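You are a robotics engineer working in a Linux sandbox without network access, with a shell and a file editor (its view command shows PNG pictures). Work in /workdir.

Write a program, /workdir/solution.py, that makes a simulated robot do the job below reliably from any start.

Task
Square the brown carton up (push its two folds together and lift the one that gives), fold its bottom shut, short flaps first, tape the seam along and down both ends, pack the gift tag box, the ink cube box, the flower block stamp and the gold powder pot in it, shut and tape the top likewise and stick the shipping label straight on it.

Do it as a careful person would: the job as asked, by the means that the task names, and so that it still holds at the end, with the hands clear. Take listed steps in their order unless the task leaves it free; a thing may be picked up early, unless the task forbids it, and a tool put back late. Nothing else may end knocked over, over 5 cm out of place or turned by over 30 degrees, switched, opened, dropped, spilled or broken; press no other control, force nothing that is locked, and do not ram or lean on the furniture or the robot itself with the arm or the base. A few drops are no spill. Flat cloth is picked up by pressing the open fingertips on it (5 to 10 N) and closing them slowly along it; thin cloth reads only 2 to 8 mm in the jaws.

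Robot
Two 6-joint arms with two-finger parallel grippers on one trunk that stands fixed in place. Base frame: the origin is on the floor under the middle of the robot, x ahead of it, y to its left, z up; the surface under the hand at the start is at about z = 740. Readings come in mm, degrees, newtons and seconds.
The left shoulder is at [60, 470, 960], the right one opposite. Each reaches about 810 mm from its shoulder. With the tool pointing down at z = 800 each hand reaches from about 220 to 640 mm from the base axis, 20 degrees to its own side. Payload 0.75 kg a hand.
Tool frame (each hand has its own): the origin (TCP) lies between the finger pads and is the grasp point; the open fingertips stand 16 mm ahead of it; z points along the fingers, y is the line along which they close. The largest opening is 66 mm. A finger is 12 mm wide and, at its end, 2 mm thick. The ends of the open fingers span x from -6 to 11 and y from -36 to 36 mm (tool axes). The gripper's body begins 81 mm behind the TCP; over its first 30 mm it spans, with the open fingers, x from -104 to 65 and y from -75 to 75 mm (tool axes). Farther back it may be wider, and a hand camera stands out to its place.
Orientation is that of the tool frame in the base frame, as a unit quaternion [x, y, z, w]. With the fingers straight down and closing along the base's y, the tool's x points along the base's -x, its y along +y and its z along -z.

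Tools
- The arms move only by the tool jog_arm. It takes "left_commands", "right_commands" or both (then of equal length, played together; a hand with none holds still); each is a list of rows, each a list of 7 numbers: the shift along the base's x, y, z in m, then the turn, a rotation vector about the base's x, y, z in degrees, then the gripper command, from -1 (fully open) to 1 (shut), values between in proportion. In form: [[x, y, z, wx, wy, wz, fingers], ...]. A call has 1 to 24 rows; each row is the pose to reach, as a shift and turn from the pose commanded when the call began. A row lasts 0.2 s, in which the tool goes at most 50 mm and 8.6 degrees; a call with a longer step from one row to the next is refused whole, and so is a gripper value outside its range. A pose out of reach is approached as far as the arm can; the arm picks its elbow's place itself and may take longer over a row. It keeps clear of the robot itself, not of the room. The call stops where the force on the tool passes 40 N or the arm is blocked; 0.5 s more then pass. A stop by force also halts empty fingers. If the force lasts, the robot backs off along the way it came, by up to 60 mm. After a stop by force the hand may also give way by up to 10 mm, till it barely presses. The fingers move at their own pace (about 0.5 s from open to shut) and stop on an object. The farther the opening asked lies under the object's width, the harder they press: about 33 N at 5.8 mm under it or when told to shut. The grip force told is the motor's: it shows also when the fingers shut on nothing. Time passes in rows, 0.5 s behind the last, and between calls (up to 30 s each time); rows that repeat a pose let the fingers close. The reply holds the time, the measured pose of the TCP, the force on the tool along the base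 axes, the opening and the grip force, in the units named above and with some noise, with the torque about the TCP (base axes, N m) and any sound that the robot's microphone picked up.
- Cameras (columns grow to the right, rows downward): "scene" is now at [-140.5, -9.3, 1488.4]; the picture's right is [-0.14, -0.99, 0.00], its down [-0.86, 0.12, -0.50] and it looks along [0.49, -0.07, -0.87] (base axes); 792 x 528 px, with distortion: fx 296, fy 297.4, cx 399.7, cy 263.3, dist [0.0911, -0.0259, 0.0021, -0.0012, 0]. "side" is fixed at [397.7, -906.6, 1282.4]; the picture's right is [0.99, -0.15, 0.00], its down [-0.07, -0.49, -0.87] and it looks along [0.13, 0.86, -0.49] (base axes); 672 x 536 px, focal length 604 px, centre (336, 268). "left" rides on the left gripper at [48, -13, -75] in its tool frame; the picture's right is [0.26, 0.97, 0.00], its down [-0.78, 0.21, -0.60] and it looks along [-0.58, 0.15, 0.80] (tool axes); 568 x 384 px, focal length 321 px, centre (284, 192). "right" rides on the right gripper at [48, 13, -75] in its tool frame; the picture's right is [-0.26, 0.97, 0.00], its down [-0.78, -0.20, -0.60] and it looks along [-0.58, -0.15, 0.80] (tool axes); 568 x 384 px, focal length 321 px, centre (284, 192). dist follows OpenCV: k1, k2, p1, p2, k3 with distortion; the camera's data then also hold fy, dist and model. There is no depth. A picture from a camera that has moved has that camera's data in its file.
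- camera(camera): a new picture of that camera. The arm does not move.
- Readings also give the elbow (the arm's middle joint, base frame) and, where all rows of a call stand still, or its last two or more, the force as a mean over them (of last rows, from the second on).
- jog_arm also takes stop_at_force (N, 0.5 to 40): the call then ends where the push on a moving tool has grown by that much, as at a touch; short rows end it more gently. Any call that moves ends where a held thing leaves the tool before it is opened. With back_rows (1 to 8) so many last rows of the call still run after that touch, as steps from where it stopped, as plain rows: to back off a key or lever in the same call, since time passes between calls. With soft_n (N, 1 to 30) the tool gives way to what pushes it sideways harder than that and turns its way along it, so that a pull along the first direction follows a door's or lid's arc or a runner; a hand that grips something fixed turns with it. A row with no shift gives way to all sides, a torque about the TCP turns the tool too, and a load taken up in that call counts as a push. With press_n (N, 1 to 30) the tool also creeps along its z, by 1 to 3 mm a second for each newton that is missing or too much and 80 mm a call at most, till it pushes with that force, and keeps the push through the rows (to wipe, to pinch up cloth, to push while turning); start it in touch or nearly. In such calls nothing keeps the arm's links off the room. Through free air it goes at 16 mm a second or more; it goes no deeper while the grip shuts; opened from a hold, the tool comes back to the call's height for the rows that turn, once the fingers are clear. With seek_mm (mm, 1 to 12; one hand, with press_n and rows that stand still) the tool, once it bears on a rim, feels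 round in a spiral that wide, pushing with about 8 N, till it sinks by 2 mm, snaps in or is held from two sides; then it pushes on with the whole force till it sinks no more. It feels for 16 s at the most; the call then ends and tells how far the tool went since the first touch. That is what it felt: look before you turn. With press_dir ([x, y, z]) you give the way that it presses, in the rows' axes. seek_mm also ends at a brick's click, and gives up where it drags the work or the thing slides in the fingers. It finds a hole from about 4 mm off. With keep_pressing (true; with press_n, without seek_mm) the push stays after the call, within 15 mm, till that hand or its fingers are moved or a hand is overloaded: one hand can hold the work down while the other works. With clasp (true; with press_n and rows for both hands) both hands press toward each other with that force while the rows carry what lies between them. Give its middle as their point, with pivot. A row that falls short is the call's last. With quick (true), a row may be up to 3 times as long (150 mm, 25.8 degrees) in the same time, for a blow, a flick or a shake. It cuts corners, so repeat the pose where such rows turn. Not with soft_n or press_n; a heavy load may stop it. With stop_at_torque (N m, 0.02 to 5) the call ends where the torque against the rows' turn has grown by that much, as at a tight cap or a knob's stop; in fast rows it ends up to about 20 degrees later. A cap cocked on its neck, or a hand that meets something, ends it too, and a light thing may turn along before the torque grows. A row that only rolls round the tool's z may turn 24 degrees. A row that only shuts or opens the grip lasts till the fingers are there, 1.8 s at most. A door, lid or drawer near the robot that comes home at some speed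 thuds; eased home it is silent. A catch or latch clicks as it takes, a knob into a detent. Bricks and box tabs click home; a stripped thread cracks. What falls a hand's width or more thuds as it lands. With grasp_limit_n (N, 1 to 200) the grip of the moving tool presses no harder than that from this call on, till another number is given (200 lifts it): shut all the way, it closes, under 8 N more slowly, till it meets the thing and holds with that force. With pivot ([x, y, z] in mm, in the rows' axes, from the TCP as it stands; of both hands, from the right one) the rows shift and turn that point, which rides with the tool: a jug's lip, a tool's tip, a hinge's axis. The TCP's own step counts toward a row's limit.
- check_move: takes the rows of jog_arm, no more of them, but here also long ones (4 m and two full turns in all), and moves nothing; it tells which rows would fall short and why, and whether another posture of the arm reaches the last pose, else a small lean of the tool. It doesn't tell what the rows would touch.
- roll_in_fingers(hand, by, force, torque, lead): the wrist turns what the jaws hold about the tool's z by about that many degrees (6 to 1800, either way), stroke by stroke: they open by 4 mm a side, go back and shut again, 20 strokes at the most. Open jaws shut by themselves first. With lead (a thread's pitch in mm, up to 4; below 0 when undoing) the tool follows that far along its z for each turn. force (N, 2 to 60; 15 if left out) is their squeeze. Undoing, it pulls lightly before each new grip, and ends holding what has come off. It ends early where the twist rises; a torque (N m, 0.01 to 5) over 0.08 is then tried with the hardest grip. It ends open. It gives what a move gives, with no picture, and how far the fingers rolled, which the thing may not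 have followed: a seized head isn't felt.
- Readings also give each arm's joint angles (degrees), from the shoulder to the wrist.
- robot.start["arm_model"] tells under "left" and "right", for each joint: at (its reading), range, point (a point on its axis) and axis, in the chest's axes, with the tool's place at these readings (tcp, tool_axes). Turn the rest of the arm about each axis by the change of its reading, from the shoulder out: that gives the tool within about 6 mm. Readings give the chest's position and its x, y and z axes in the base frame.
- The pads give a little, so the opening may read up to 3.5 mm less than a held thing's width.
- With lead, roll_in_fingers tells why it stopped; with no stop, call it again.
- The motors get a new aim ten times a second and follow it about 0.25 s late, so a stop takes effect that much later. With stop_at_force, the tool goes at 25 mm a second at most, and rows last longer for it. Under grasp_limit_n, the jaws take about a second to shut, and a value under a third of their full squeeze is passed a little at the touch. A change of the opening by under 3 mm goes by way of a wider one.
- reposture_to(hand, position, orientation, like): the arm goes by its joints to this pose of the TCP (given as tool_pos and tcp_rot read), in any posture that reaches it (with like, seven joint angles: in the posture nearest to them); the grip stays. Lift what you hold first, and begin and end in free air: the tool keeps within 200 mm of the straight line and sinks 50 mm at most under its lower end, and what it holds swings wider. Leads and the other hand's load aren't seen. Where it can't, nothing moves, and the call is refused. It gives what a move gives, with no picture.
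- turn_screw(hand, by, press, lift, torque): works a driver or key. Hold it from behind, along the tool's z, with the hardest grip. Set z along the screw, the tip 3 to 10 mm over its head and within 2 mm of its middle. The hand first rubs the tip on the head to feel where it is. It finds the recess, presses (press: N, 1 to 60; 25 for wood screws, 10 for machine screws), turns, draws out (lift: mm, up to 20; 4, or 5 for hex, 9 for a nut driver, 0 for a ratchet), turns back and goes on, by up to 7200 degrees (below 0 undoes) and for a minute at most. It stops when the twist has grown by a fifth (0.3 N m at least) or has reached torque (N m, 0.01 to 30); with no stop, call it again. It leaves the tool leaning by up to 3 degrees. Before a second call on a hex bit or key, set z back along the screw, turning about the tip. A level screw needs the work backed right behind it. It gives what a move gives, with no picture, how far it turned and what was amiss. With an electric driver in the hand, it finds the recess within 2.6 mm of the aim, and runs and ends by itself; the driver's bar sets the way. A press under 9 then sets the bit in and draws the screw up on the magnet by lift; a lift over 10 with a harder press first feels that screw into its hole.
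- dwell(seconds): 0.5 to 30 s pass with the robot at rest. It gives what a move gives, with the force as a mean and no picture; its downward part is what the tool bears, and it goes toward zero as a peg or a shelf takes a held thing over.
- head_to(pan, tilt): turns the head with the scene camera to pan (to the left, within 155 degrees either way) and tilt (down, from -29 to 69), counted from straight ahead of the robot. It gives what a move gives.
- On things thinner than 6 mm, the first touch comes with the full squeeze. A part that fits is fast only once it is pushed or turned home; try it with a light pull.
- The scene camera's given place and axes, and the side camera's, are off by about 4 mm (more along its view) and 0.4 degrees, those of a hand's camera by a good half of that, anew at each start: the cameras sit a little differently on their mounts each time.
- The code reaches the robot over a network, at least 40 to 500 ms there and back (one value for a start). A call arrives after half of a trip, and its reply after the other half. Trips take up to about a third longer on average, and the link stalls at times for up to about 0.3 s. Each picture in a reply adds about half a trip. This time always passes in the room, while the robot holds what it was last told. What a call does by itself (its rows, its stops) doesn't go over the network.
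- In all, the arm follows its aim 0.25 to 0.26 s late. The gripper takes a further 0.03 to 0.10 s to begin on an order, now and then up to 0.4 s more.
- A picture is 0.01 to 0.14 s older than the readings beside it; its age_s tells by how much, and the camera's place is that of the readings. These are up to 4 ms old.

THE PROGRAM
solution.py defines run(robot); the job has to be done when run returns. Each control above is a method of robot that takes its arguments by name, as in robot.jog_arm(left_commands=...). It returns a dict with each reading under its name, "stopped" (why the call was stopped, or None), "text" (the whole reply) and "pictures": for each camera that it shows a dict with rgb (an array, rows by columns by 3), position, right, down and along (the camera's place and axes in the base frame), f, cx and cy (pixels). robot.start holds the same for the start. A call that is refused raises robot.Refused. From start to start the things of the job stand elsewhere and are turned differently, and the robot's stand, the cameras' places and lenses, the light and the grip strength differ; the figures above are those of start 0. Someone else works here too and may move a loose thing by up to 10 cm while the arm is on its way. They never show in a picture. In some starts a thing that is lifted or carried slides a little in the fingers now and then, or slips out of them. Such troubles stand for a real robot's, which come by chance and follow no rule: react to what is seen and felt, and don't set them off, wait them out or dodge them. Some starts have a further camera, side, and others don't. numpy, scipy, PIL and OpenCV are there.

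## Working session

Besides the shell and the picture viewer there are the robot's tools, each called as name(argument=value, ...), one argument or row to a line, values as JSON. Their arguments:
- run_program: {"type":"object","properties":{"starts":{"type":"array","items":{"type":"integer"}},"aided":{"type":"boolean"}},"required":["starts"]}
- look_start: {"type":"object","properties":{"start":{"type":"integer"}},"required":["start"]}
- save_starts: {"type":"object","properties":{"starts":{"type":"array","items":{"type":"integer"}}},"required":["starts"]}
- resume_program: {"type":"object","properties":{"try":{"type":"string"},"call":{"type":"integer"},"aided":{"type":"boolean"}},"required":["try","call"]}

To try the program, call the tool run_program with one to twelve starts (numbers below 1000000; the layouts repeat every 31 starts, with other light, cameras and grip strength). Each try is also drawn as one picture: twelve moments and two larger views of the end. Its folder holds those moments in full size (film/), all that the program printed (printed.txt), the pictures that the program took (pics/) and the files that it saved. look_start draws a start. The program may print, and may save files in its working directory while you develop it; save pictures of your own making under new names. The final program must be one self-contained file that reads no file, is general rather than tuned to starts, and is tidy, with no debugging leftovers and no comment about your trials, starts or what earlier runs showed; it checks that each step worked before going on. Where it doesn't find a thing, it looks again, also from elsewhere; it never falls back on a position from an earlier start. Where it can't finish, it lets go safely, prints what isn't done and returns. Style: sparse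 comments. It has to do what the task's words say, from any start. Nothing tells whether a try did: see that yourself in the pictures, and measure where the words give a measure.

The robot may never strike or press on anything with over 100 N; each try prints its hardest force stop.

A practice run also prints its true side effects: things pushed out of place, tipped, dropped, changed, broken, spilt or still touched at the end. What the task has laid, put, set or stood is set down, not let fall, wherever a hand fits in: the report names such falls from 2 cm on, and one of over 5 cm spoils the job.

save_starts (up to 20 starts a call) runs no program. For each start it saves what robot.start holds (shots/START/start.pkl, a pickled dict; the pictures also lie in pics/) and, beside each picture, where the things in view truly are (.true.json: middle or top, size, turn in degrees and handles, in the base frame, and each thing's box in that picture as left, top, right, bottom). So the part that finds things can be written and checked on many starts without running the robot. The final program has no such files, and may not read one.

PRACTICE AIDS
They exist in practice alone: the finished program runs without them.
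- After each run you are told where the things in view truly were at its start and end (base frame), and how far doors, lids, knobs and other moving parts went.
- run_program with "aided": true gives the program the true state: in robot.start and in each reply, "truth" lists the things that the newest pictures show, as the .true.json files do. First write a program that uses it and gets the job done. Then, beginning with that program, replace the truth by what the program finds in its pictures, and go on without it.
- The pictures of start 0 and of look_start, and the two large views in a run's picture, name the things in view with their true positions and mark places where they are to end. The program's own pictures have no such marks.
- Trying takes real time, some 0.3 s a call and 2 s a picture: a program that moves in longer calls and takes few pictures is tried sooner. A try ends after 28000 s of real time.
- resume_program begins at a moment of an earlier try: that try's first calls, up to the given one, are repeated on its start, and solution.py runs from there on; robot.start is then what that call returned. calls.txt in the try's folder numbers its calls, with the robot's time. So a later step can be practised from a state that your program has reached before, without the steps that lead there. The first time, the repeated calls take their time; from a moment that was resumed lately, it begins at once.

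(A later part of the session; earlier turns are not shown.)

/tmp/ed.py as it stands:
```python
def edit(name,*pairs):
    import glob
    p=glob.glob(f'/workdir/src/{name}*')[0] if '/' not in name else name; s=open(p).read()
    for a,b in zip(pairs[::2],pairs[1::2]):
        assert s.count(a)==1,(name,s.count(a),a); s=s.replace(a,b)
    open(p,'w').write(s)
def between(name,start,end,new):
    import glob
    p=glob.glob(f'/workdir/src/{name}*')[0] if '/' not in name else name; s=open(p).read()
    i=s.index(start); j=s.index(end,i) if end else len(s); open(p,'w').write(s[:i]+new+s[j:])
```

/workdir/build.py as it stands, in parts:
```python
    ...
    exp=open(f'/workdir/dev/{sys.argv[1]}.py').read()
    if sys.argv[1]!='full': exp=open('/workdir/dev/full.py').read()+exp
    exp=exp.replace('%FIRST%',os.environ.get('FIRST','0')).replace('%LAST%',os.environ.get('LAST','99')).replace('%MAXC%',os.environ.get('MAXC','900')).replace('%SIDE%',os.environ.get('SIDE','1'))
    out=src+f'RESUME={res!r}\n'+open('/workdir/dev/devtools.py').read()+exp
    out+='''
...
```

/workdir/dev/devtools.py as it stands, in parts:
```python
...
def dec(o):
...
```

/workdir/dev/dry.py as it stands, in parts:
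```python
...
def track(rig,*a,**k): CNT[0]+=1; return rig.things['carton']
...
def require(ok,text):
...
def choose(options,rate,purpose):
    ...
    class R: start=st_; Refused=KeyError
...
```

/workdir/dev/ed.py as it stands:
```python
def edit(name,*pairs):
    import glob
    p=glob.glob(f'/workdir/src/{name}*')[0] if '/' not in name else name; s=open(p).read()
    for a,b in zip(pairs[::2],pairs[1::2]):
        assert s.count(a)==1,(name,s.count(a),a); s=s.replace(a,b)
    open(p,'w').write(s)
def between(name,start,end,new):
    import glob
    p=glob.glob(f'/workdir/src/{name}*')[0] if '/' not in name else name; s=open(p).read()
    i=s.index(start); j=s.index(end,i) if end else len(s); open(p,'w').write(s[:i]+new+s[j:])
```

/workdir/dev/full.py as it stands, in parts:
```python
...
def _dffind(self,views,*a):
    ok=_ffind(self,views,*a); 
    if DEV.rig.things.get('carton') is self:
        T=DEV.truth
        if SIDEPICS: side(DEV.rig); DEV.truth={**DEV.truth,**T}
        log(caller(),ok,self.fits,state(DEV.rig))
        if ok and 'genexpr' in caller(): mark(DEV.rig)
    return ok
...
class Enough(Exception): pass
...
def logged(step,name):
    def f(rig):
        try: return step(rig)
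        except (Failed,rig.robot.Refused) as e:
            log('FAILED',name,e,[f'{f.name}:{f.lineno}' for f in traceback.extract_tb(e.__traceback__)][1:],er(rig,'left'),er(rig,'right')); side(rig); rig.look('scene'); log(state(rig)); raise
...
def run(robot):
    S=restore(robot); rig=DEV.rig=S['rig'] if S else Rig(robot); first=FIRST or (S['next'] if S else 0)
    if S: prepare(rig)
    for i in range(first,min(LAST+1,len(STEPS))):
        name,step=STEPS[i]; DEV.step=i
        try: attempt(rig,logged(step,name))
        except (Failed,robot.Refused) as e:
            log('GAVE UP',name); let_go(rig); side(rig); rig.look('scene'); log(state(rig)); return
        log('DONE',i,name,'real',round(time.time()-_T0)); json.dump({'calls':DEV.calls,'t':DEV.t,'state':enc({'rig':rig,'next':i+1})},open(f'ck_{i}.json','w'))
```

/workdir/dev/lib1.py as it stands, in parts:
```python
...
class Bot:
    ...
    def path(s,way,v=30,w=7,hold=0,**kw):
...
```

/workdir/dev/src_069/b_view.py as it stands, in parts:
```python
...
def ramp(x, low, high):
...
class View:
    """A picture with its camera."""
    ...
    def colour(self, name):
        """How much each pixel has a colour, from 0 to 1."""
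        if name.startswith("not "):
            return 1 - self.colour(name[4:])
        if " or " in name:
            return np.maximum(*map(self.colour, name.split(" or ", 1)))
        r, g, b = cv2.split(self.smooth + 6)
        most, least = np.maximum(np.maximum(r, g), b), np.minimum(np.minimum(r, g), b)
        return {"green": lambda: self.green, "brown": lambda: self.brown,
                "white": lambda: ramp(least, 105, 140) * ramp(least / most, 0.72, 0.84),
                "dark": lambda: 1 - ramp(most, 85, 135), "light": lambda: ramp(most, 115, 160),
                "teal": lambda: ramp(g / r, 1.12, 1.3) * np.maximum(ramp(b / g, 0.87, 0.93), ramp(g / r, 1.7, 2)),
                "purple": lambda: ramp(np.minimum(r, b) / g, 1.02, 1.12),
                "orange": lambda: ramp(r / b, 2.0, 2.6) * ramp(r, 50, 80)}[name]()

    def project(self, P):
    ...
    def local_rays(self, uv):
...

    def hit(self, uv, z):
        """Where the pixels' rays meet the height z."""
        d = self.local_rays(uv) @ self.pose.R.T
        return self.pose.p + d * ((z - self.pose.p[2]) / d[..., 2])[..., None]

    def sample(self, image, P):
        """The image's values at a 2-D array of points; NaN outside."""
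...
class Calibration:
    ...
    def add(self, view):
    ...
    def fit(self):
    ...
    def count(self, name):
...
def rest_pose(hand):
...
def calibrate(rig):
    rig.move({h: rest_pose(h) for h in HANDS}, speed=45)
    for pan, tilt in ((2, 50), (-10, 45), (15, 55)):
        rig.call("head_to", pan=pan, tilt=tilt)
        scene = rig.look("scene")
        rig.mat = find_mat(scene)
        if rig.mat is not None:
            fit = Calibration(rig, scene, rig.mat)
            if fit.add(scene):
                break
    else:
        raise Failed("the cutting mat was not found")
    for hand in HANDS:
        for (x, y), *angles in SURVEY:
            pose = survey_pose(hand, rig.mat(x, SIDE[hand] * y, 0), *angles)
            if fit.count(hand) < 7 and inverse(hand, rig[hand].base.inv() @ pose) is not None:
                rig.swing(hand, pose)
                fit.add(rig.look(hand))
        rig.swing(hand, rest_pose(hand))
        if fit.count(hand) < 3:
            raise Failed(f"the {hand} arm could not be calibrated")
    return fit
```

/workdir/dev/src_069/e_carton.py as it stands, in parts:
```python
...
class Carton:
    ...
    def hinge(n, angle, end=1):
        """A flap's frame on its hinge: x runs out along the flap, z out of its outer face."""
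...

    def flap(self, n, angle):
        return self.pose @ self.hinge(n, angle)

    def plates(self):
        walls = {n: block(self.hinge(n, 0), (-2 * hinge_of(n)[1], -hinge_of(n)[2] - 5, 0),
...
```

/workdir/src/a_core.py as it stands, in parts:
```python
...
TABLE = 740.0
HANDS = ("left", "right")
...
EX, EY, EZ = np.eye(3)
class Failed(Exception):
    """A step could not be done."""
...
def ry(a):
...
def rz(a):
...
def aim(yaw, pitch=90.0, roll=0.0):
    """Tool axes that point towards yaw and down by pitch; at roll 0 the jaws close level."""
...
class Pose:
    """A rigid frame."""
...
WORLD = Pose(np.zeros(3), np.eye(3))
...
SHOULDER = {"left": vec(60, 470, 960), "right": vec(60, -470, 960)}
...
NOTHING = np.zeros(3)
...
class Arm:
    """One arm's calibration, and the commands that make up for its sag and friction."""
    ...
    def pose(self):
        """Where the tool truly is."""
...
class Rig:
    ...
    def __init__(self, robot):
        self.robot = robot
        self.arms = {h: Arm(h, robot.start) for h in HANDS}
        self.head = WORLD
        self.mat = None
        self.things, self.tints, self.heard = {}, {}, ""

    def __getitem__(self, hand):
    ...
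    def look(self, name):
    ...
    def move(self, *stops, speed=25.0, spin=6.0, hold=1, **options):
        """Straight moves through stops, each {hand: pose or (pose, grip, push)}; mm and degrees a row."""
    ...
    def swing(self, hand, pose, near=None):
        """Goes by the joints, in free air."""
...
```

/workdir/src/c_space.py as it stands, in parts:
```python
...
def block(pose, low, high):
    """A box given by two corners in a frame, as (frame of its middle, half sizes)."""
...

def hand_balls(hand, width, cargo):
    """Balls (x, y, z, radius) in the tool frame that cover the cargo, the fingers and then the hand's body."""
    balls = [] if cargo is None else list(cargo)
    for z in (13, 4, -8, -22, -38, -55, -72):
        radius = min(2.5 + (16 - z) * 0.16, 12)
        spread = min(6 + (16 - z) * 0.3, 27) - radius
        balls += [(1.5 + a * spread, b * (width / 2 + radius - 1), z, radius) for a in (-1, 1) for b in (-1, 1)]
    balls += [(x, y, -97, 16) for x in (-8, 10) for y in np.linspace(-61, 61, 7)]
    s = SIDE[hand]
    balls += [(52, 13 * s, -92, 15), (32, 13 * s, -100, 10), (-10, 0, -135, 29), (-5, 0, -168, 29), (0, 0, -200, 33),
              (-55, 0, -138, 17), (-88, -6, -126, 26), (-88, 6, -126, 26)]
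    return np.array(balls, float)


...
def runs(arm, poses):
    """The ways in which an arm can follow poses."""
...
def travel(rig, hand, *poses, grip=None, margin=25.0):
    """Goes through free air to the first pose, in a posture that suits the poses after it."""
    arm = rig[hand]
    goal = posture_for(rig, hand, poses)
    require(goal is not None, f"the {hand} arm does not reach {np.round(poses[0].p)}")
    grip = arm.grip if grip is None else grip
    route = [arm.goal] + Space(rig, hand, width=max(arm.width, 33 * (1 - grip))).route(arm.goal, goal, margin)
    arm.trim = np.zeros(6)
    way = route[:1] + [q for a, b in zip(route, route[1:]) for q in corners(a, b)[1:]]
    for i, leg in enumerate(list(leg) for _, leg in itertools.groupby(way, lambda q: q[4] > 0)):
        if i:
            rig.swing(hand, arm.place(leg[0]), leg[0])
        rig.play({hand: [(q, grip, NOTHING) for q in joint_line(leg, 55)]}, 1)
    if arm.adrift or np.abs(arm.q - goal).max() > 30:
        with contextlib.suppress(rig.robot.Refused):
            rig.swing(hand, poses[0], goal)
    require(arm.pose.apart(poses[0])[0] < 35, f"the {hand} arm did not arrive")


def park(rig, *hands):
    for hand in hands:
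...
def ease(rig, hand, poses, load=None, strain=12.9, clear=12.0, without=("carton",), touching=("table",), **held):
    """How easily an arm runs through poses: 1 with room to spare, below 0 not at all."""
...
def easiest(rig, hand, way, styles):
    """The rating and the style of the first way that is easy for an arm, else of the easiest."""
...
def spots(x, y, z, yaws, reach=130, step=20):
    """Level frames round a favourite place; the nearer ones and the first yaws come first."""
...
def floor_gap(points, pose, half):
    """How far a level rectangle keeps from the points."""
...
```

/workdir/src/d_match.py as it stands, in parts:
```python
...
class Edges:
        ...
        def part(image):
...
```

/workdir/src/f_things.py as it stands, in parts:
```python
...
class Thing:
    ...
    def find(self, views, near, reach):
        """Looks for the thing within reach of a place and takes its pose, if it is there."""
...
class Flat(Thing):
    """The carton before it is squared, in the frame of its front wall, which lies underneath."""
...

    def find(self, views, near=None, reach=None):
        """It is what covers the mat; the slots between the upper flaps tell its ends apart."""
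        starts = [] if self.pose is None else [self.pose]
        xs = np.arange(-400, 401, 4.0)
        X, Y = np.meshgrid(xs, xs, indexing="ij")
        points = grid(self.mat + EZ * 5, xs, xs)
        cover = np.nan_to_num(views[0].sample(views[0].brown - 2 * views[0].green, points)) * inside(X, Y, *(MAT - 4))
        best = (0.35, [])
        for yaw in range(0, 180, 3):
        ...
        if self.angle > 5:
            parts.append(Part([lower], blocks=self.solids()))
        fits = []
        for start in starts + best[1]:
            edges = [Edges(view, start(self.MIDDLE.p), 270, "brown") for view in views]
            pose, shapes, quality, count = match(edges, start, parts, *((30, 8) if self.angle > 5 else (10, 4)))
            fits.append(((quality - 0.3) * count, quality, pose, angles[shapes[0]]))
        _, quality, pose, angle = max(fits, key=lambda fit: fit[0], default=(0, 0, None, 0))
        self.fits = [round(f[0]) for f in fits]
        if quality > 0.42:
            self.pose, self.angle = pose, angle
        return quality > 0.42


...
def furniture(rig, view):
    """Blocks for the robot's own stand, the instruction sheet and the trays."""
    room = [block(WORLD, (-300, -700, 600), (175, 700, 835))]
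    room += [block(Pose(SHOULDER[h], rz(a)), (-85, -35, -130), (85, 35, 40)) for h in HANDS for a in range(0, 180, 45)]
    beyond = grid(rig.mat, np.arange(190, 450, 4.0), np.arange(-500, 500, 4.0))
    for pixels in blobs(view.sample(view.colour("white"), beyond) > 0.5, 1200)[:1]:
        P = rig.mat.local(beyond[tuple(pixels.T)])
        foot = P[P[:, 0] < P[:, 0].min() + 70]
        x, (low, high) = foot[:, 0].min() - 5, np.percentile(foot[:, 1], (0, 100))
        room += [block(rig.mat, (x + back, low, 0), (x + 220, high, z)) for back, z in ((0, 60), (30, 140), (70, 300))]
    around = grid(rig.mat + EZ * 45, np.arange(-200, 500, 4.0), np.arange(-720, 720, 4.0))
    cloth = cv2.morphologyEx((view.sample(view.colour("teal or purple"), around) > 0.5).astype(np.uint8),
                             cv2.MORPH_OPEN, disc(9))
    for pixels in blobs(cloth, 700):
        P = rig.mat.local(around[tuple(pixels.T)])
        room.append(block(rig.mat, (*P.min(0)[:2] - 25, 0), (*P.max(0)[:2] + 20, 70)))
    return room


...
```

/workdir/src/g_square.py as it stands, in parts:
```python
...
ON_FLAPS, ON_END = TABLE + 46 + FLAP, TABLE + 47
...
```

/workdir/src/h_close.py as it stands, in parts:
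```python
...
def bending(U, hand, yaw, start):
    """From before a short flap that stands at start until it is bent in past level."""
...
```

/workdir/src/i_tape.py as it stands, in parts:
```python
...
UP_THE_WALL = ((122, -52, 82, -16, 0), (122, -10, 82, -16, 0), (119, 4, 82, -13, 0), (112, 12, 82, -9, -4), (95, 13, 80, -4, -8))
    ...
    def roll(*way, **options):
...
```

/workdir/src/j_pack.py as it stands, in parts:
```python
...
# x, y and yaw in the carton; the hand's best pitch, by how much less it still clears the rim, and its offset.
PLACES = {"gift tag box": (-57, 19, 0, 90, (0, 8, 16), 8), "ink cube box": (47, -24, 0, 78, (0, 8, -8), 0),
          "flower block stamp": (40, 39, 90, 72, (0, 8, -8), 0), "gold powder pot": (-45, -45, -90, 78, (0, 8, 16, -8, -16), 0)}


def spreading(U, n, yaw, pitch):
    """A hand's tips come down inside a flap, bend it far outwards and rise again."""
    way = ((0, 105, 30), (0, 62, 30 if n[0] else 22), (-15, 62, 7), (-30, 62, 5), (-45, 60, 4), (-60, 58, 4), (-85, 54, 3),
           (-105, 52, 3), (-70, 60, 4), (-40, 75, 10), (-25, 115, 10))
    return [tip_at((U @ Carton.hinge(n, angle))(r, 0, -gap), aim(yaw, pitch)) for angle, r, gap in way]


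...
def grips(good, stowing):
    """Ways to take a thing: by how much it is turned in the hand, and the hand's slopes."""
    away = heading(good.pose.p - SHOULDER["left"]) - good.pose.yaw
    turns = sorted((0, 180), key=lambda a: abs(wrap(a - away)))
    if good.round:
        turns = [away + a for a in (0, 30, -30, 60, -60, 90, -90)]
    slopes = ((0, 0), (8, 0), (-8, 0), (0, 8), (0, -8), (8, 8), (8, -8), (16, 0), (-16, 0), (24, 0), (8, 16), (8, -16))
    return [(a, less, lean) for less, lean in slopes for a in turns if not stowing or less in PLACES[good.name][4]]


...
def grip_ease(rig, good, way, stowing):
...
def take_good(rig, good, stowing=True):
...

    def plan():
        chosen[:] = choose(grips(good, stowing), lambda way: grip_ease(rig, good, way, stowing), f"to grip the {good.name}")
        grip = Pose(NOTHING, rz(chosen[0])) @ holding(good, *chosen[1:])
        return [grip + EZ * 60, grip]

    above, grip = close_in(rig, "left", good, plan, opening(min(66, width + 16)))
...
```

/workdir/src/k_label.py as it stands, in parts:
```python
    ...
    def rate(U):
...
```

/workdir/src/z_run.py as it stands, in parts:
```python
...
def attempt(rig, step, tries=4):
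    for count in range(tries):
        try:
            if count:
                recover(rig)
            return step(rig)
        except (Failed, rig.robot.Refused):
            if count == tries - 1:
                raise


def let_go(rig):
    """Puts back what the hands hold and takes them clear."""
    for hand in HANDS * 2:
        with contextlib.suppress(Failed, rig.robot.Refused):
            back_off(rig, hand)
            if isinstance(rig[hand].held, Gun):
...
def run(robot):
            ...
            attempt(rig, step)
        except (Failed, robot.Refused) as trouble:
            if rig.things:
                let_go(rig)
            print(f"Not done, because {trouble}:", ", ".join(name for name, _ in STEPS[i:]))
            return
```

```bash
cd /workdir; cp -r src dev/src_071; grep -n "\.hit(\|\.force\|\.flap(\|\"green\"\|'green'\|orange" src/*.py dev/devtools.py dev/full.py dev/tt.py dev/dry.py dev/fp.py | cut -c1-170; awk 'length>120{print FILENAME": "$0}' src/*.py; cat dev/devtools.py
```

```text
src/a_core.py:250:        self.force = np.array(reading[h + "_contact_force"], float)
src/b_view.py:44:        return {"green": lambda: self.green, "brown": lambda: self.brown,
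src/b_view.py:49:                "orange": lambda: ramp(r / b, 2.0, 2.6) * ramp(r, 50, 80)}[name]()
src/i_tape.py:144:    """Of the lengths of seam in sight, the share that is more orange than the card beside it."""
src/i_tape.py:147:    orange = view.sample(np.where(view.brown > 0.8, np.log(r / b), np.nan).astype(np.float32),
src/i_tape.py:149:    gain = [np.median(strip) - np.median(card) for row in orange
dev/devtools.py:37:    a = rig[h]; return f"{h[0]} p{a.pose.p} err{a.pose.p-a.target.p} {turn_of(a.pose.R@a.target.R.T)} F{a.force} w{a.width}"
dev/devtools.py:73:    a=rig[h]; return f"{h[0]}e{a.pose.p-a.target.p} F{np.round(a.force).astype(int)}"
src/c_space.py:     rated = [(min(least, 15) - np.abs(track[0] - rig[hand].q).sum() / 50, track[0]) for track, least in runs(rig[hand], poses)]
src/f_things.py:         fits += [shape.fit(views, wide, wide / 2.5, loose) for shape in (box, *box.expected) for wide in (reach, 60, 120)]
src/g_square.py:     goal = choose(spots(485, rig.mat.p[1] + 100, TABLE, (-90, -98, -82, -106, -74), 96, 12), rate, "to square the carton")
src/g_square.py:         path.append(direct + max(shifts, key=lambda d: min(floor_gap(feet, direct + d, Flat.HALF), 12) - 0.15 * np.hypot(*d[:2])))
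src/g_square.py:     options = [(U, side, swerve) for U in spots(440, 60, ON_FLAPS, (-90, -80, -100), 100) for side in (1, -1) for swerve in (-20, -35, 20)]
src/h_close.py:     return easiest(rig, hand, lambda yaw: bending(U, hand, yaw, start), (8, -4, -16) if hand == "left" else (175, 187, 199))
src/i_tape.py: UP_THE_WALL = ((122, -52, 82, -16, 0), (122, -10, 82, -16, 0), (119, 4, 82, -13, 0), (112, 12, 82, -9, -4), (95, 13, 80, -4, -8))
src/i_tape.py: DOWN_THE_WALL = ((-106, 13, 45, -2, -7), (-116, 8, 38, 0, -6), (-121, -4, 33, 6, -3), (-122, -20, 30, 10, -2), (-122, -44, 30, 10, -2))
src/i_tape.py:         arm.hold = choose(options, lambda hold: [ease(rig, "right", [gun.pose @ hold + EZ * 60, gun.pose @ hold], clear=5,
src/i_tape.py:         if "rip" in roll(*[(s - deeper, z, slope, push - deeper, 0) for s, z, slope, push, _ in UP_THE_WALL[:2]], speed=4):
src/i_tape.py:             for strip, card in [[part[np.isfinite(part)] for part in (row[np.abs(across) < 10], row[np.abs(across) > 36])]]
src/i_tape.py:         poses, end = choose(strokes, lambda stroke: [1.5 * ease(rig, "left", stroke[0], strain=13.6)], "to pull the carton")
src/j_pack.py:           "flower block stamp": (40, 39, 90, 72, (0, 8, -8), 0), "gold powder pot": (-45, -45, -90, 78, (0, 8, 16, -8, -16), 0)}
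src/j_pack.py:     way = ((0, 105, 30), (0, 62, 30 if n[0] else 22), (-15, 62, 7), (-30, 62, 5), (-45, 60, 4), (-60, 58, 4), (-85, 54, 3),
src/j_pack.py:         chosen[:] = choose(grips(good, stowing), lambda way: grip_ease(rig, good, way, stowing), f"to grip the {good.name}")
src/k_label.py:     return [grip - rz(yaw) @ EX * 32, grip] + [grip + shift for shift in ((-8, 0, 12), (-25, 0, 35), (-40, 0, 70), (-45, 0, 115))]
# ---- development only
import pickle, json, time, base64, traceback
np.set_printoptions(precision=1, suppress=True, linewidth=170)
_T0 = time.time()
class DEV: calls=0; t=0; truth={}; n=0; robot=None
def log(*a):
    with open('log.txt', 'a') as f: print(f'[{DEV.calls} {DEV.t:.0f}s]', *a, file=f)
_call = Rig.call
def _dcall(self, name, **args):
    try: r = _call(self, name, **args)
    except Exception as e:
        log('REFUSED', name, e); raise
    if name != 'check_move': DEV.calls += 1
    DEV.t = r.get('t', DEV.t)
    if r.get('truth') is not None: DEV.truth = {t['name'].replace('brown carton ', ''): t for t in r['truth']}
    if name != 'camera':
        for l in r['text'].split('\n'):
            k = l.split(':')[0]
            if not (k.startswith(('left_', 'right_', 'chest', 'head pan')) or k == 't' or 'joints allow' in k): log('  text:', l[:260])
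    return r
Rig.call = _dcall
_look = Rig.look
def _dlook(self, name):
    if DRY: return
    v = _look(self, name); w = copy.copy(v); del w.smooth, w.green, w.brown
    d = dict(w.__dict__); d['pose'] = (v.pose.p, v.pose.R); d.pop('on_tool', None); d['truth'] = DEV.truth
    d['arms'] = {h: (self[h].pose.p, self[h].pose.R, self[h].width, self[h].q) for h in HANDS}
    if self.mat is not None: d['mat'] = (self.mat.p, self.mat.R)
    pickle.dump(d, open(f'v{DEV.calls:03d}_{name}.pkl', 'wb')); cv2.imwrite(f'v{DEV.calls:03d}_{name}.jpg', v.rgb[:, :, ::-1], [1, 92])
    return v
Rig.look = _dlook
def side(rig):
    try: p = rig.call('camera', camera='side')['pictures']['side']
    except Exception: return
    cv2.imwrite(f'v{DEV.calls:03d}_side.jpg', p['rgb'][:, :, ::-1], [1, 92])
def st(rig, h):
    a = rig[h]; return f"{h[0]} p{a.pose.p} err{a.pose.p-a.target.p} {turn_of(a.pose.R@a.target.R.T)} F{a.force} w{a.width}"
def tr(*names):
    out = []
    for n, t in DEV.truth.items():
        if names and not any(k in n for k in names): continue
        out.append(f"{n}={t['now']:.0f}" if 'now' in t else f"{n}@{t.get('centre', t.get('top'))} y{t.get('yaw')} t{t.get('tilt')}")
    return '; '.join(out)
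def enc(o):
    if isinstance(o, np.ndarray): return {'__a': o.tolist()}
    if isinstance(o, (np.floating, np.integer, np.bool_)): return o.item()
    if isinstance(o, dict): return {'__d': [[k, enc(v)] for k, v in o.items()]}
    if isinstance(o, tuple): return {'__t': [enc(v) for v in o]}
    if isinstance(o, list): return [enc(v) for v in o]
    if o is DEV.robot: return {'__r': 0}
    if isinstance(o, View): return None
    if hasattr(o, '__dict__'): return {'__o': type(o).__name__, 'v': enc(o.__dict__)}
    return o
def tup(k): return tuple(map(tup,k)) if isinstance(k,list) else k
def dec(o):
    if isinstance(o, list): return [dec(v) for v in o]
    if not isinstance(o, dict): return o
    if '__a' in o: return np.array(o['__a'])
    if '__d' in o: return {tup(k): dec(v) for k, v in o['__d']}
    if '__t' in o: return tuple(dec(v) for v in o['__t'])
    if '__r' in o: return DEV.robot
    x = object.__new__(globals()[o['__o']]); x.__dict__.update(dec(o['v']))
    return x
def ckpt(name, state):
    json.dump({'calls': DEV.calls, 't': DEV.t, 'state': enc(state)}, open(f'ck_{name}.json', 'w')); log('CKPT', name, 'real', round(time.time() - _T0))
def restore(robot):
    DEV.robot = robot
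    if RESUME is None: return None
    r = json.loads(RESUME); DEV.calls, DEV.t = r['calls'], r['t']; S=dec(r['state'])
    return S
DRY=False
def er(rig,h):
    a=rig[h]; return f"{h[0]}e{a.pose.p-a.target.p} F{np.round(a.force).astype(int)}"
NAMES={(1,0):'right',(-1,0):'left',(0,1):'back',(0,-1):'front'}
def truebox():
    """box frame from truth of the walls' flaps (Z towards the bottom)"""
    T=DEV.truth; P=[];Q=[]
    for n,q in (('brown carton',(0,-76.7,0)),('back wall',(0,76.7,0)),('left wall',(-106.7,0,0)),('right wall',(106.7,0,0))):
        if n in T: P.append(T[n]['centre']); Q.append(q)
    for e,s in (('bottom',1),('top',-1)):
        for n,q in (('front',(0,-75,46*s)),('back',(0,75,46*s)),('left',(-105,0,42*s)),('right',(105,0,42*s))):
            if f'{n} {e} flap' in T: P.append(T[f'{n} {e} flap']['pivot']); Q.append(q)
    P,Q=np.array(P,float),np.array(Q,float); u,_,v=np.linalg.svd((P-P.mean(0)).T@(Q-Q.mean(0))); R=u@np.diag([1,1,np.linalg.det(u@v)])@v
    return Pose(P.mean(0)-R@Q.mean(0),R)
```

```bash
cd /workdir; grep -H "FAILED.*left the tool" runs/0[67]*/log.txt | sed -E 's/a move was stopped: stopped in//; s/the held thing left.*measured one//' | cut -c1-200; echo; grep -H "hold " runs/07*/log.txt | awk '{print $1,$4,$5,$6,$7,$8,$9,$10,$11,$12,$13,$14,$15,$16}' | cut -c6-120 | awk '{n=split($0,a,/[][]/); split(a[4],r," "); split(a[6],t," "); if (t[2]>5||t[2]<-5||r[1]>3||r[1]<-3||r[3]>3||r[3]<-3) print}' | head -20; echo; grep -H -E " d([2-9][0-9]|1[0-9][0-9]) " runs/07*/log.txt | cut -c6-150 | head -50
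```

```text
runs/069_start2/log.txt:[167 403s] FAILED tape the bottom  row 8 (right hand):  ['tape_seam:2007', 'go:391', 'move:357', 'play:388'] le[0.1 0.5 0.6] F[-2  2  5] re[-0.7  0.3 -0.2] F[1 1 2]
runs/070_start33/log.txt:[237 596s] FAILED pack the goods  row 6 (left hand):  ['pack_goods:2355', 'take_good:2299', 'go:392', 'move:358', 'play:389'] le[0.1 0.  0.3] F[2 0 0] re[0.1 0.2 0.3] F[1 1 1]
runs/070_start43/log.txt:[404 991s] FAILED tape the top  row 9 (right hand):  ['tape_seam:2080', 'go:392', 'move:358', 'play:389'] le[0.9 0.1 0.8] F[-1  2  4] re[-0.5 -0.2 -0.3] F[-1 -1 -2]
runs/071_start36/log.txt:[291 717s] FAILED pack the goods  row 6 (left hand):  ['pack_goods:2382', 'take_good:2326', 'go:399', 'move:361', 'play:392'] le[-0.4 -0.1  0.4] F[2 0 0] re[ 0.3 -0.1  0.3] F[
runs/071_start74/log.txt:[285 691s] FAILED pack the goods  row 6 (left hand):  ['pack_goods:2382', 'take_good:2326', 'go:399', 'move:361', 'play:392'] le[-0.6  0.3 -0.1] F[ 2 -1 -1] re[0.2 0.2 0.4] F[
runs/071_start89/log.txt:[312 772s] FAILED pack the goods  row 9 (left hand):  ['pack_goods:2383', 'stow:2348', 'travel:932', 'play:392'] le[ 0.  -0.1  0.4] F[ 5 -3  0] re[-0.2  0.2  0.1] F[2 1 2]

070_start33/log.txt:[170 [-1.1 0. -0.7] [0. 1.3 0. ] tilt 92.3 92   
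070_start35/log.txt:[179 [ 0. -0. -0.] [ 0. 1.8 -0. ] tilt 91.4 92 
070_start35/log.txt:[185 [ 0. -0. -0.] [ 0. -0.8 0. ] tilt 89.2 90 
070_start35/log.txt:[190 [ 0. -0. -0.] [-0. -1.3 0. ] tilt 88.4 89  
070_start35/log.txt:[228 [0. 0. 0.] [-0. -1.8 0. ] tilt 87.9 89   
070_start37/log.txt:[186 [-0. 0. -0.] [-0. 1.8 -0. ] tilt 91.3 91   
070_start37/log.txt:[412 [ 0. -0. 0.] [0. 1.3 0. ] tilt 90.7 91  
070_start41/log.txt:[176 [ 0. -0. 0.] [0. 0.8 0. ] tilt 90.3 90  
070_start41/log.txt:[399 [ 4.7 -0. 4.9] [-0. 4. 0.] tilt 93.4 94   
070_start43/log.txt:[204 [0.5 0. 1.4] [0. 4. 0.] tilt 93.7 94    
070_start43/log.txt:[446 [ 0. -0. 0.] [-0. 1.8 -0. ] tilt 91.9 92  
070_start44/log.txt:[189 [-0. 0. -0.] [ 0. 6.6 -0. ] tilt 96.1 96  
070_start44/log.txt:[407 [-0. 0. -0.] [-0. 4. -0.] tilt 93.6 94    
070_start49/log.txt:[179 [ 0.4 -0. 0.7] [-0. 0.5 -0. ] tilt 90.1 90  
070_start49/log.txt:[402 [ 0.6 -0. 1. ] [0. 6.5 0. ] tilt 96.1 96 
070_start50/log.txt:[170 [-0. 0. -0.] [0. 4. 0.] tilt 94.9 95    
070_start50/log.txt:[401 [-0. 0. -0.] [-0. 2.7 -0. ] tilt 91.4 91   
070_start57/log.txt:[188 [0. 0. 0.] [-0. 0.8 -0. ] tilt 90.3 90   
070_start57/log.txt:[424 [ 0. -0. 0.] [-0. 1.3 -0. ] tilt 91.0 91  
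070_start58/log.txt:[177 [-0. 0. -0.] [ 0. 10.1 0. ] tilt 101.4 101  

070_start35/log.txt:[159 358s] drag_to_site:2016 q0.61 n260 d29 box [414.  62.] y-89 s0 [84, 84, 24, 39] err [-4.1 -0.4 -0.2] [-0.  0.  0.] true 
070_start35/log.txt:[172 384s] lay_tape:2026 q0.63 n327 d68 box [384. -61.] y-32 s0 [84, 84, 9, 39] err [-5.7 -0.9 -0.1] [-0.  0.  0.] true [85, 
070_start35/log.txt:[204 444s] recover:2495 q0.49 n279 d28 box [360. -49.] y-36 s0 [75, 90, 90, 36] err [-1.9 -1.8  0. ] [-0.  0.  1.] true [81, 
070_start35/log.txt:[219 487s] lay_tape:2026 q0.56 n384 d54 box [ 476. -132.] y-33 s0 [81, 87, 93, 33] err [-4.9 -0.7 -0. ] [ 0. -0.  1.] true [8
070_start35/log.txt:[227 500s] press_shut:1910 q0.43 n241 d41 box [492. -94.] y-21 s0 [90, 90, 90, 90] err [-6.4  0.  -0. ] [ 0. -0.  1.] true [9
070_start37/log.txt:[314 777s] <genexpr>:1488 gold powder pot True [363.9 458.3] 2 d35 true ([375.0, 509.0, 768.0], -176.0)
070_start37/log.txt:[317 779s] <genexpr>:1488 gold powder pot True [366.9 507.8] 4 d50 true ([375.0, 509.0, 768.0], -176.0)
070_start43/log.txt:[416 1015s] <genexpr>:1460 tape gun True [ 408.7 -254.8] 6 d41 true ([407.0, -252.0, 769.0], 5.0)
070_start58/log.txt:[373 903s] recover:2495 q0.52 n239 d65 box [430.  19.] y-126 s0 [66, 66, -9, 79]
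070_start58/log.txt:[417 1023s] pinch_flap:1799 q0.48 n222 d29 box [395. 100.] y-95 s0 [90, 75, -9, 73] err [-1.4 -0.9 -0.1] [0. 0. 0.] true [68,
070_start58/log.txt:[432 1055s] recover:2495 q0.58 n217 d71 box [447.  51.] y-144 s0 [66, 69, -6, 28]
070_start85/log.txt:[261 627s] <genexpr>:1488 ink cube box True [415.1 429.5] 86 d73 true ([411.0, 429.0, 761.0], -94.0)
071_start32/log.txt:[215 522s] recover:2522 q0.34 n308 d20 box [ 432. -101.] y-44 s0 [90, 90, 90, 90] err [-2.   0.5  0.1] [ 0. -0.  1.] true [89
071_start46/log.txt:[279 635s] pack_goods:2378 ink cube box True [436.7 385.9] 92 d54 true ([430.0, 386.0, 761.0], -90.0)
071_start89/log.txt:[324 788s] <genexpr>:1474 gift tag box True [637.6 230.6] 87 d108 true ([636.0, 237.0, 755.0], 90.0)
```

```bash
cd /workdir/dev; cat > e_tmp.py <<'EOF'
from ed import *
edit('a_','''        self.force = np.array(reading[h + "_contact_force"], float)
''','',
'''        self.mat = None
        self.things, self.tints, self.heard = {}, {}, ""
''','''        self.mat = None
        self.things, self.tints, self.heard = {"room": own_stand()}, {}, ""
''')
edit('b_','''        return {"green": lambda: self.green, "brown": lambda: self.brown,
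''','''        return {"brown": lambda: self.brown,
''','''                "purple": lambda: ramp(np.minimum(r, b) / g, 1.02, 1.12),
                "orange": lambda: ramp(r / b, 2.0, 2.6) * ramp(r, 50, 80)}[name]()
''','''                "purple": lambda: ramp(np.minimum(r, b) / g, 1.02, 1.12)}[name]()
''','''    def hit(self, uv, z):
        """Where the pixels' rays meet the height z."""
        d = self.local_rays(uv) @ self.pose.R.T
        return self.pose.p + d * ((z - self.pose.p[2]) / d[..., 2])[..., None]

''','',
'''    rig.move({h: rest_pose(h) for h in HANDS}, speed=45)
''','''    rig.move({h: rest_pose(h) for h in HANDS}, speed=45)
    rig.head = WORLD
''',
'''                rig.swing(hand, pose)
                fit.add(rig.look(hand))
        rig.swing(hand, rest_pose(hand))
        if fit.count(hand) < 3:
            raise Failed(f"the {hand} arm could not be calibrated")
    return fit
''','''                with contextlib.suppress(rig.robot.Refused):
                    rig.swing(hand, pose)
                    fit.add(rig.look(hand))
        rig.swing(hand, rest_pose(hand))
        require(fit.count(hand) >= 3, f"the {hand} arm could not be calibrated")
''')
edit('c_','''    rated = [(min(least, 15) - np.abs(track[0] - rig[hand].q).sum() / 50, track[0]) for track, least in runs(rig[hand], poses)]
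''','''    arm = rig[hand]
    rated = [(min(least, 15) - np.abs(track[0] - arm.q).sum() / 50, track[0]) for track, least in runs(arm, poses)]
''','''def hand_balls(''','''def own_stand():
    """The robot's platform and the feet of its arms."""
    feet = [block(Pose(SHOULDER[h], rz(a)), (-85, -35, -130), (85, 35, 40)) for h in HANDS for a in range(0, 180, 45)]
    return [block(WORLD, (-300, -700, 600), (175, 700, 835))] + feet


def hand_balls(''')
edit('e_','''    def flap(self, n, angle):
        return self.pose @ self.hinge(n, angle)

''','')
edit('f_','''    def find(self, views, near=None, reach=None):''','''    def find(self, views, *_):''',
'''        self.fits = [round(f[0]) for f in fits]
''','',
'''    room = [block(WORLD, (-300, -700, 600), (175, 700, 835))]
    room += [block(Pose(SHOULDER[h], rz(a)), (-85, -35, -130), (85, 35, 40)) for h in HANDS for a in range(0, 180, 45)]
''','''    room = own_stand()
''',
'''        fits += [shape.fit(views, wide, wide / 2.5, loose) for shape in (box, *box.expected) for wide in (reach, 60, 120)]
''','''        fits += [shape.fit(views, wide, wide / 2.5, loose)
                 for shape in (box, *box.expected) for wide in (reach, 60, 120)]
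''')
edit('g_','''    goal = choose(spots(485, rig.mat.p[1] + 100, TABLE, (-90, -98, -82, -106, -74), 96, 12), rate, "to square the carton")
''','''    sites = spots(485, rig.mat.p[1] + 100, TABLE, (-90, -98, -82, -106, -74), 96, 12)
    goal = choose(sites, rate, "to square the carton")
''','''        path.append(direct + max(shifts, key=lambda d: min(floor_gap(feet, direct + d, Flat.HALF), 12) - 0.15 * np.hypot(*d[:2])))
''','''        merits = [min(floor_gap(feet, direct + d, Flat.HALF), 12) - 0.15 * np.linalg.norm(d) for d in shifts]
        path.append(direct + shifts[np.argmax(merits)])
''','''    options = [(U, side, swerve) for U in spots(440, 60, ON_FLAPS, (-90, -80, -100), 100) for side in (1, -1) for swerve in (-20, -35, 20)]
''','''    options = list(itertools.product(spots(440, 60, ON_FLAPS, (-90, -80, -100), 100), (1, -1), (-20, -35, 20)))
''')
edit('h_','''    return easiest(rig, hand, lambda yaw: bending(U, hand, yaw, start), (8, -4, -16) if hand == "left" else (175, 187, 199))
''','''    yaws = (8, -4, -16) if hand == "left" else (175, 187, 199)
    return easiest(rig, hand, lambda yaw: bending(U, hand, yaw, start), yaws)
''')
edit('i_','''(112, 12, 82, -9, -4), (95, 13, 80, -4, -8))''','''(112, 12, 82, -9, -4),
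               (95, 13, 80, -4, -8))''','''(-122, -20, 30, 10, -2), (-122, -44, 30, 10, -2))''','''(-122, -20, 30, 10, -2),
                 (-122, -44, 30, 10, -2))''',
'''    def plan():
        options = [Pose((57, 0, -1), ry(-lean) @ aim(180)) for lean in (45, 40, 35, 30)]
        arm.hold = choose(options, lambda hold: [ease(rig, "right", [gun.pose @ hold + EZ * 60, gun.pose @ hold], clear=5,
                                                      without=(gun.name,), width=44)], "to take the tape gun")
''','''    def rate(hold):
        yield ease(rig, "right", [gun.pose @ hold + EZ * 60, gun.pose @ hold], clear=5, without=(gun.name,), width=44)

    def plan():
        options = [Pose((57, 0, -1), ry(-lean) @ aim(180)) for lean in (45, 40, 35, 30)]
        arm.hold = choose(options, rate, "to take the tape gun")
''',
'''        if "rip" in roll(*[(s - deeper, z, slope, push - deeper, 0) for s, z, slope, push, _ in UP_THE_WALL[:2]], speed=4):
''','''        start = [(s - deeper, z, slope, push - deeper, 0) for s, z, slope, push, _ in UP_THE_WALL[:2]]
        if "rip" in roll(*start, speed=4):
''',
'''    gain = [np.median(strip) - np.median(card) for row in orange
            for strip, card in [[part[np.isfinite(part)] for part in (row[np.abs(across) < 10], row[np.abs(across) > 36])]]
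            if len(strip) > 2 and len(card) > 4]
''','''    gain = []
    for row in orange:
        strip, card = (row[part & np.isfinite(row)] for part in (np.abs(across) < 10, np.abs(across) > 36))
        if len(strip) > 2 and len(card) > 4:
            gain.append(np.median(strip) - np.median(card))
''',
'''        poses, end = choose(strokes, lambda stroke: [1.5 * ease(rig, "left", stroke[0], strain=13.6)], "to pull the carton")
''','''        poses, end = choose(strokes, lambda stroke: [1.5 * ease(rig, "left", stroke[0], strain=13.6)],
                            "to pull the carton")
''')
between('j_','PLACES = {','def spreading(','''PLACES = {"gift tag box": (-57, 19, 0, 90, (0, 8, 16), 8),
          "ink cube box": (47, -24, 0, 78, (0, 8, -8), 0),
          "flower block stamp": (40, 39, 90, 72, (0, 8, -8), 0),
          "gold powder pot": (-45, -45, -90, 78, (0, 8, 16, -8, -16), 0)}


''')
edit('j_','''(-60, 58, 4), (-85, 54, 3),
           (-105, 52, 3),''','''(-60, 58, 4),
           (-85, 54, 3), (-105, 52, 3),''',
'''        chosen[:] = choose(grips(good, stowing), lambda way: grip_ease(rig, good, way, stowing), f"to grip the {good.name}")
''','''        chosen[:] = choose(grips(good, stowing), lambda way: grip_ease(rig, good, way, stowing),
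                           f"to grip the {good.name}")
''','''(8, 8), (8, -8), (16, 0), (-16, 0), (24, 0), (8, 16), (8, -16))''','''(8, 8), (8, -8), (16, 0), (-16, 0), (24, 0), (8, 16), (8, -16))''')
edit('k_','''    return [grip - rz(yaw) @ EX * 32, grip] + [grip + shift for shift in ((-8, 0, 12), (-25, 0, 35), (-40, 0, 70), (-45, 0, 115))]
''','''    shifts = (rz(yaw) @ EX * -32, NOTHING, (-8, 0, 12), (-25, 0, 35), (-40, 0, 70), (-45, 0, 115))
    return [grip + shift for shift in shifts]
''')
edit('z_','''        except (Failed, rig.robot.Refused):
            if count''','''        except rig.troubles:
            if count''','''contextlib.suppress(Failed, rig.robot.Refused)''','''contextlib.suppress(*rig.troubles)''',
'''        except (Failed, robot.Refused) as trouble:
            if rig.things:
                let_go(rig)
''','''        except rig.troubles as trouble:
            let_go(rig)
''')
edit('a_','''        self.robot = robot
''','''        self.robot = robot
        self.troubles = (Failed, robot.Refused, ValueError, cv2.error)
''')
edit('/workdir/dev/devtools.py','''Rig.call = _dcall
''','''Rig.call = _dcall
_upd = Arm.update
def _dupd(self, r): _upd(self, r); self.force = np.array(r[self.hand + "_contact_force"], float)
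Arm.update = _dupd
def _hit(self, uv, z):
    d = self.local_rays(uv) @ self.pose.R.T
    return self.pose.p + d * ((z - self.pose.p[2]) / d[..., 2])[..., None]
View.hit = _hit
''','''    if isinstance(o, View): return None
''','''    if isinstance(o, (View, type)): return None
''','''S=dec(r['state'])
''','''S=dec(r['state']); S['rig'].troubles=(Failed, robot.Refused, ValueError, cv2.error)
''')
edit('/workdir/dev/full.py','ok,self.fits,','ok,','except (Failed,rig.robot.Refused) as e:','except rig.troubles as e:','except (Failed,robot.Refused) as e:','except rig.troubles as e:')
EOF
python3 e_tmp.py; cd ..; awk 'length>120{print FILENAME": "$0}' src/*.py; head -20 dev/tt.py; python3 dev/dry.py 17 20 | cut -c1-200
```

```text
exec(open('/workdir/dev/tc.py').read())
exec(open('/workdir/dev/lay.py').read().split("if __name__")[0].split('\n',1)[1])
def truepose(th,T):
    if isinstance(th,Gun):
        t=T.get('teal tape gun'); return t and Pose(Pose((*t['centre'][:2],769),rz(t['yaw']))(-93.5,-17.5,0),rz(t['yaw']))
    if isinstance(th,Flat): t=T.get('brown carton'); return t and Pose((*t['centre'][:2],740),rz(t['yaw']))
    t=T.get(th.name)
    return t and Pose((*t['centre'][:2],th.z),rz(t['yaw']+(90 if isinstance(th,Label) else 0)))
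def err(th,T):
    p=truepose(th,T)
    if p is None: return None
    return np.r_[(th.pose.p-p.p)[:2],0 if getattr(th,'round',0) else wrap(th.pose.yaw-p.yaw,180 if isinstance(th,Good) else 360)]
def drawt(v,th,im,pose=None,z=2,col=(0,255,255)):
    pose=pose or th.pose; W=th.wires()[:,0]; W=W[~hidden(W,pose.local(v.pose.p),th.solids())]
    for u in (v.project(pose(W))+.5)*z: cv2.circle(im,tuple(u.astype(int)),1,col,-1)
def runtruth(s):
    T=truths(s)
    for f in sorted(glob.glob(f'/workdir/runs/058_start{s}/v*.pkl')): T.update(pickle.load(open(f,'rb'))['truth'])
    return T
17 mat [396.  60.] F [351. 160.] -79 [392, 3070] 24s
    to stand the carton up #0 [1.0, 1.0, 0.8, 1.0, 1.0, 1.0, 1.0, 1.0, 1.0, 1.0]
20 mat [496.  68.] F [496. 186.] -115 [393, 3120] 20s
    to stand the carton up #1 [1.0, 1.0, 1.0, 1.0, 1.0, 1.0, 1.0, 1.0, 1.0, 1.0]
```

```bash
cd /workdir; MAXC=800 SIDE=0 python3 build.py full
```

```text
(no output)
```

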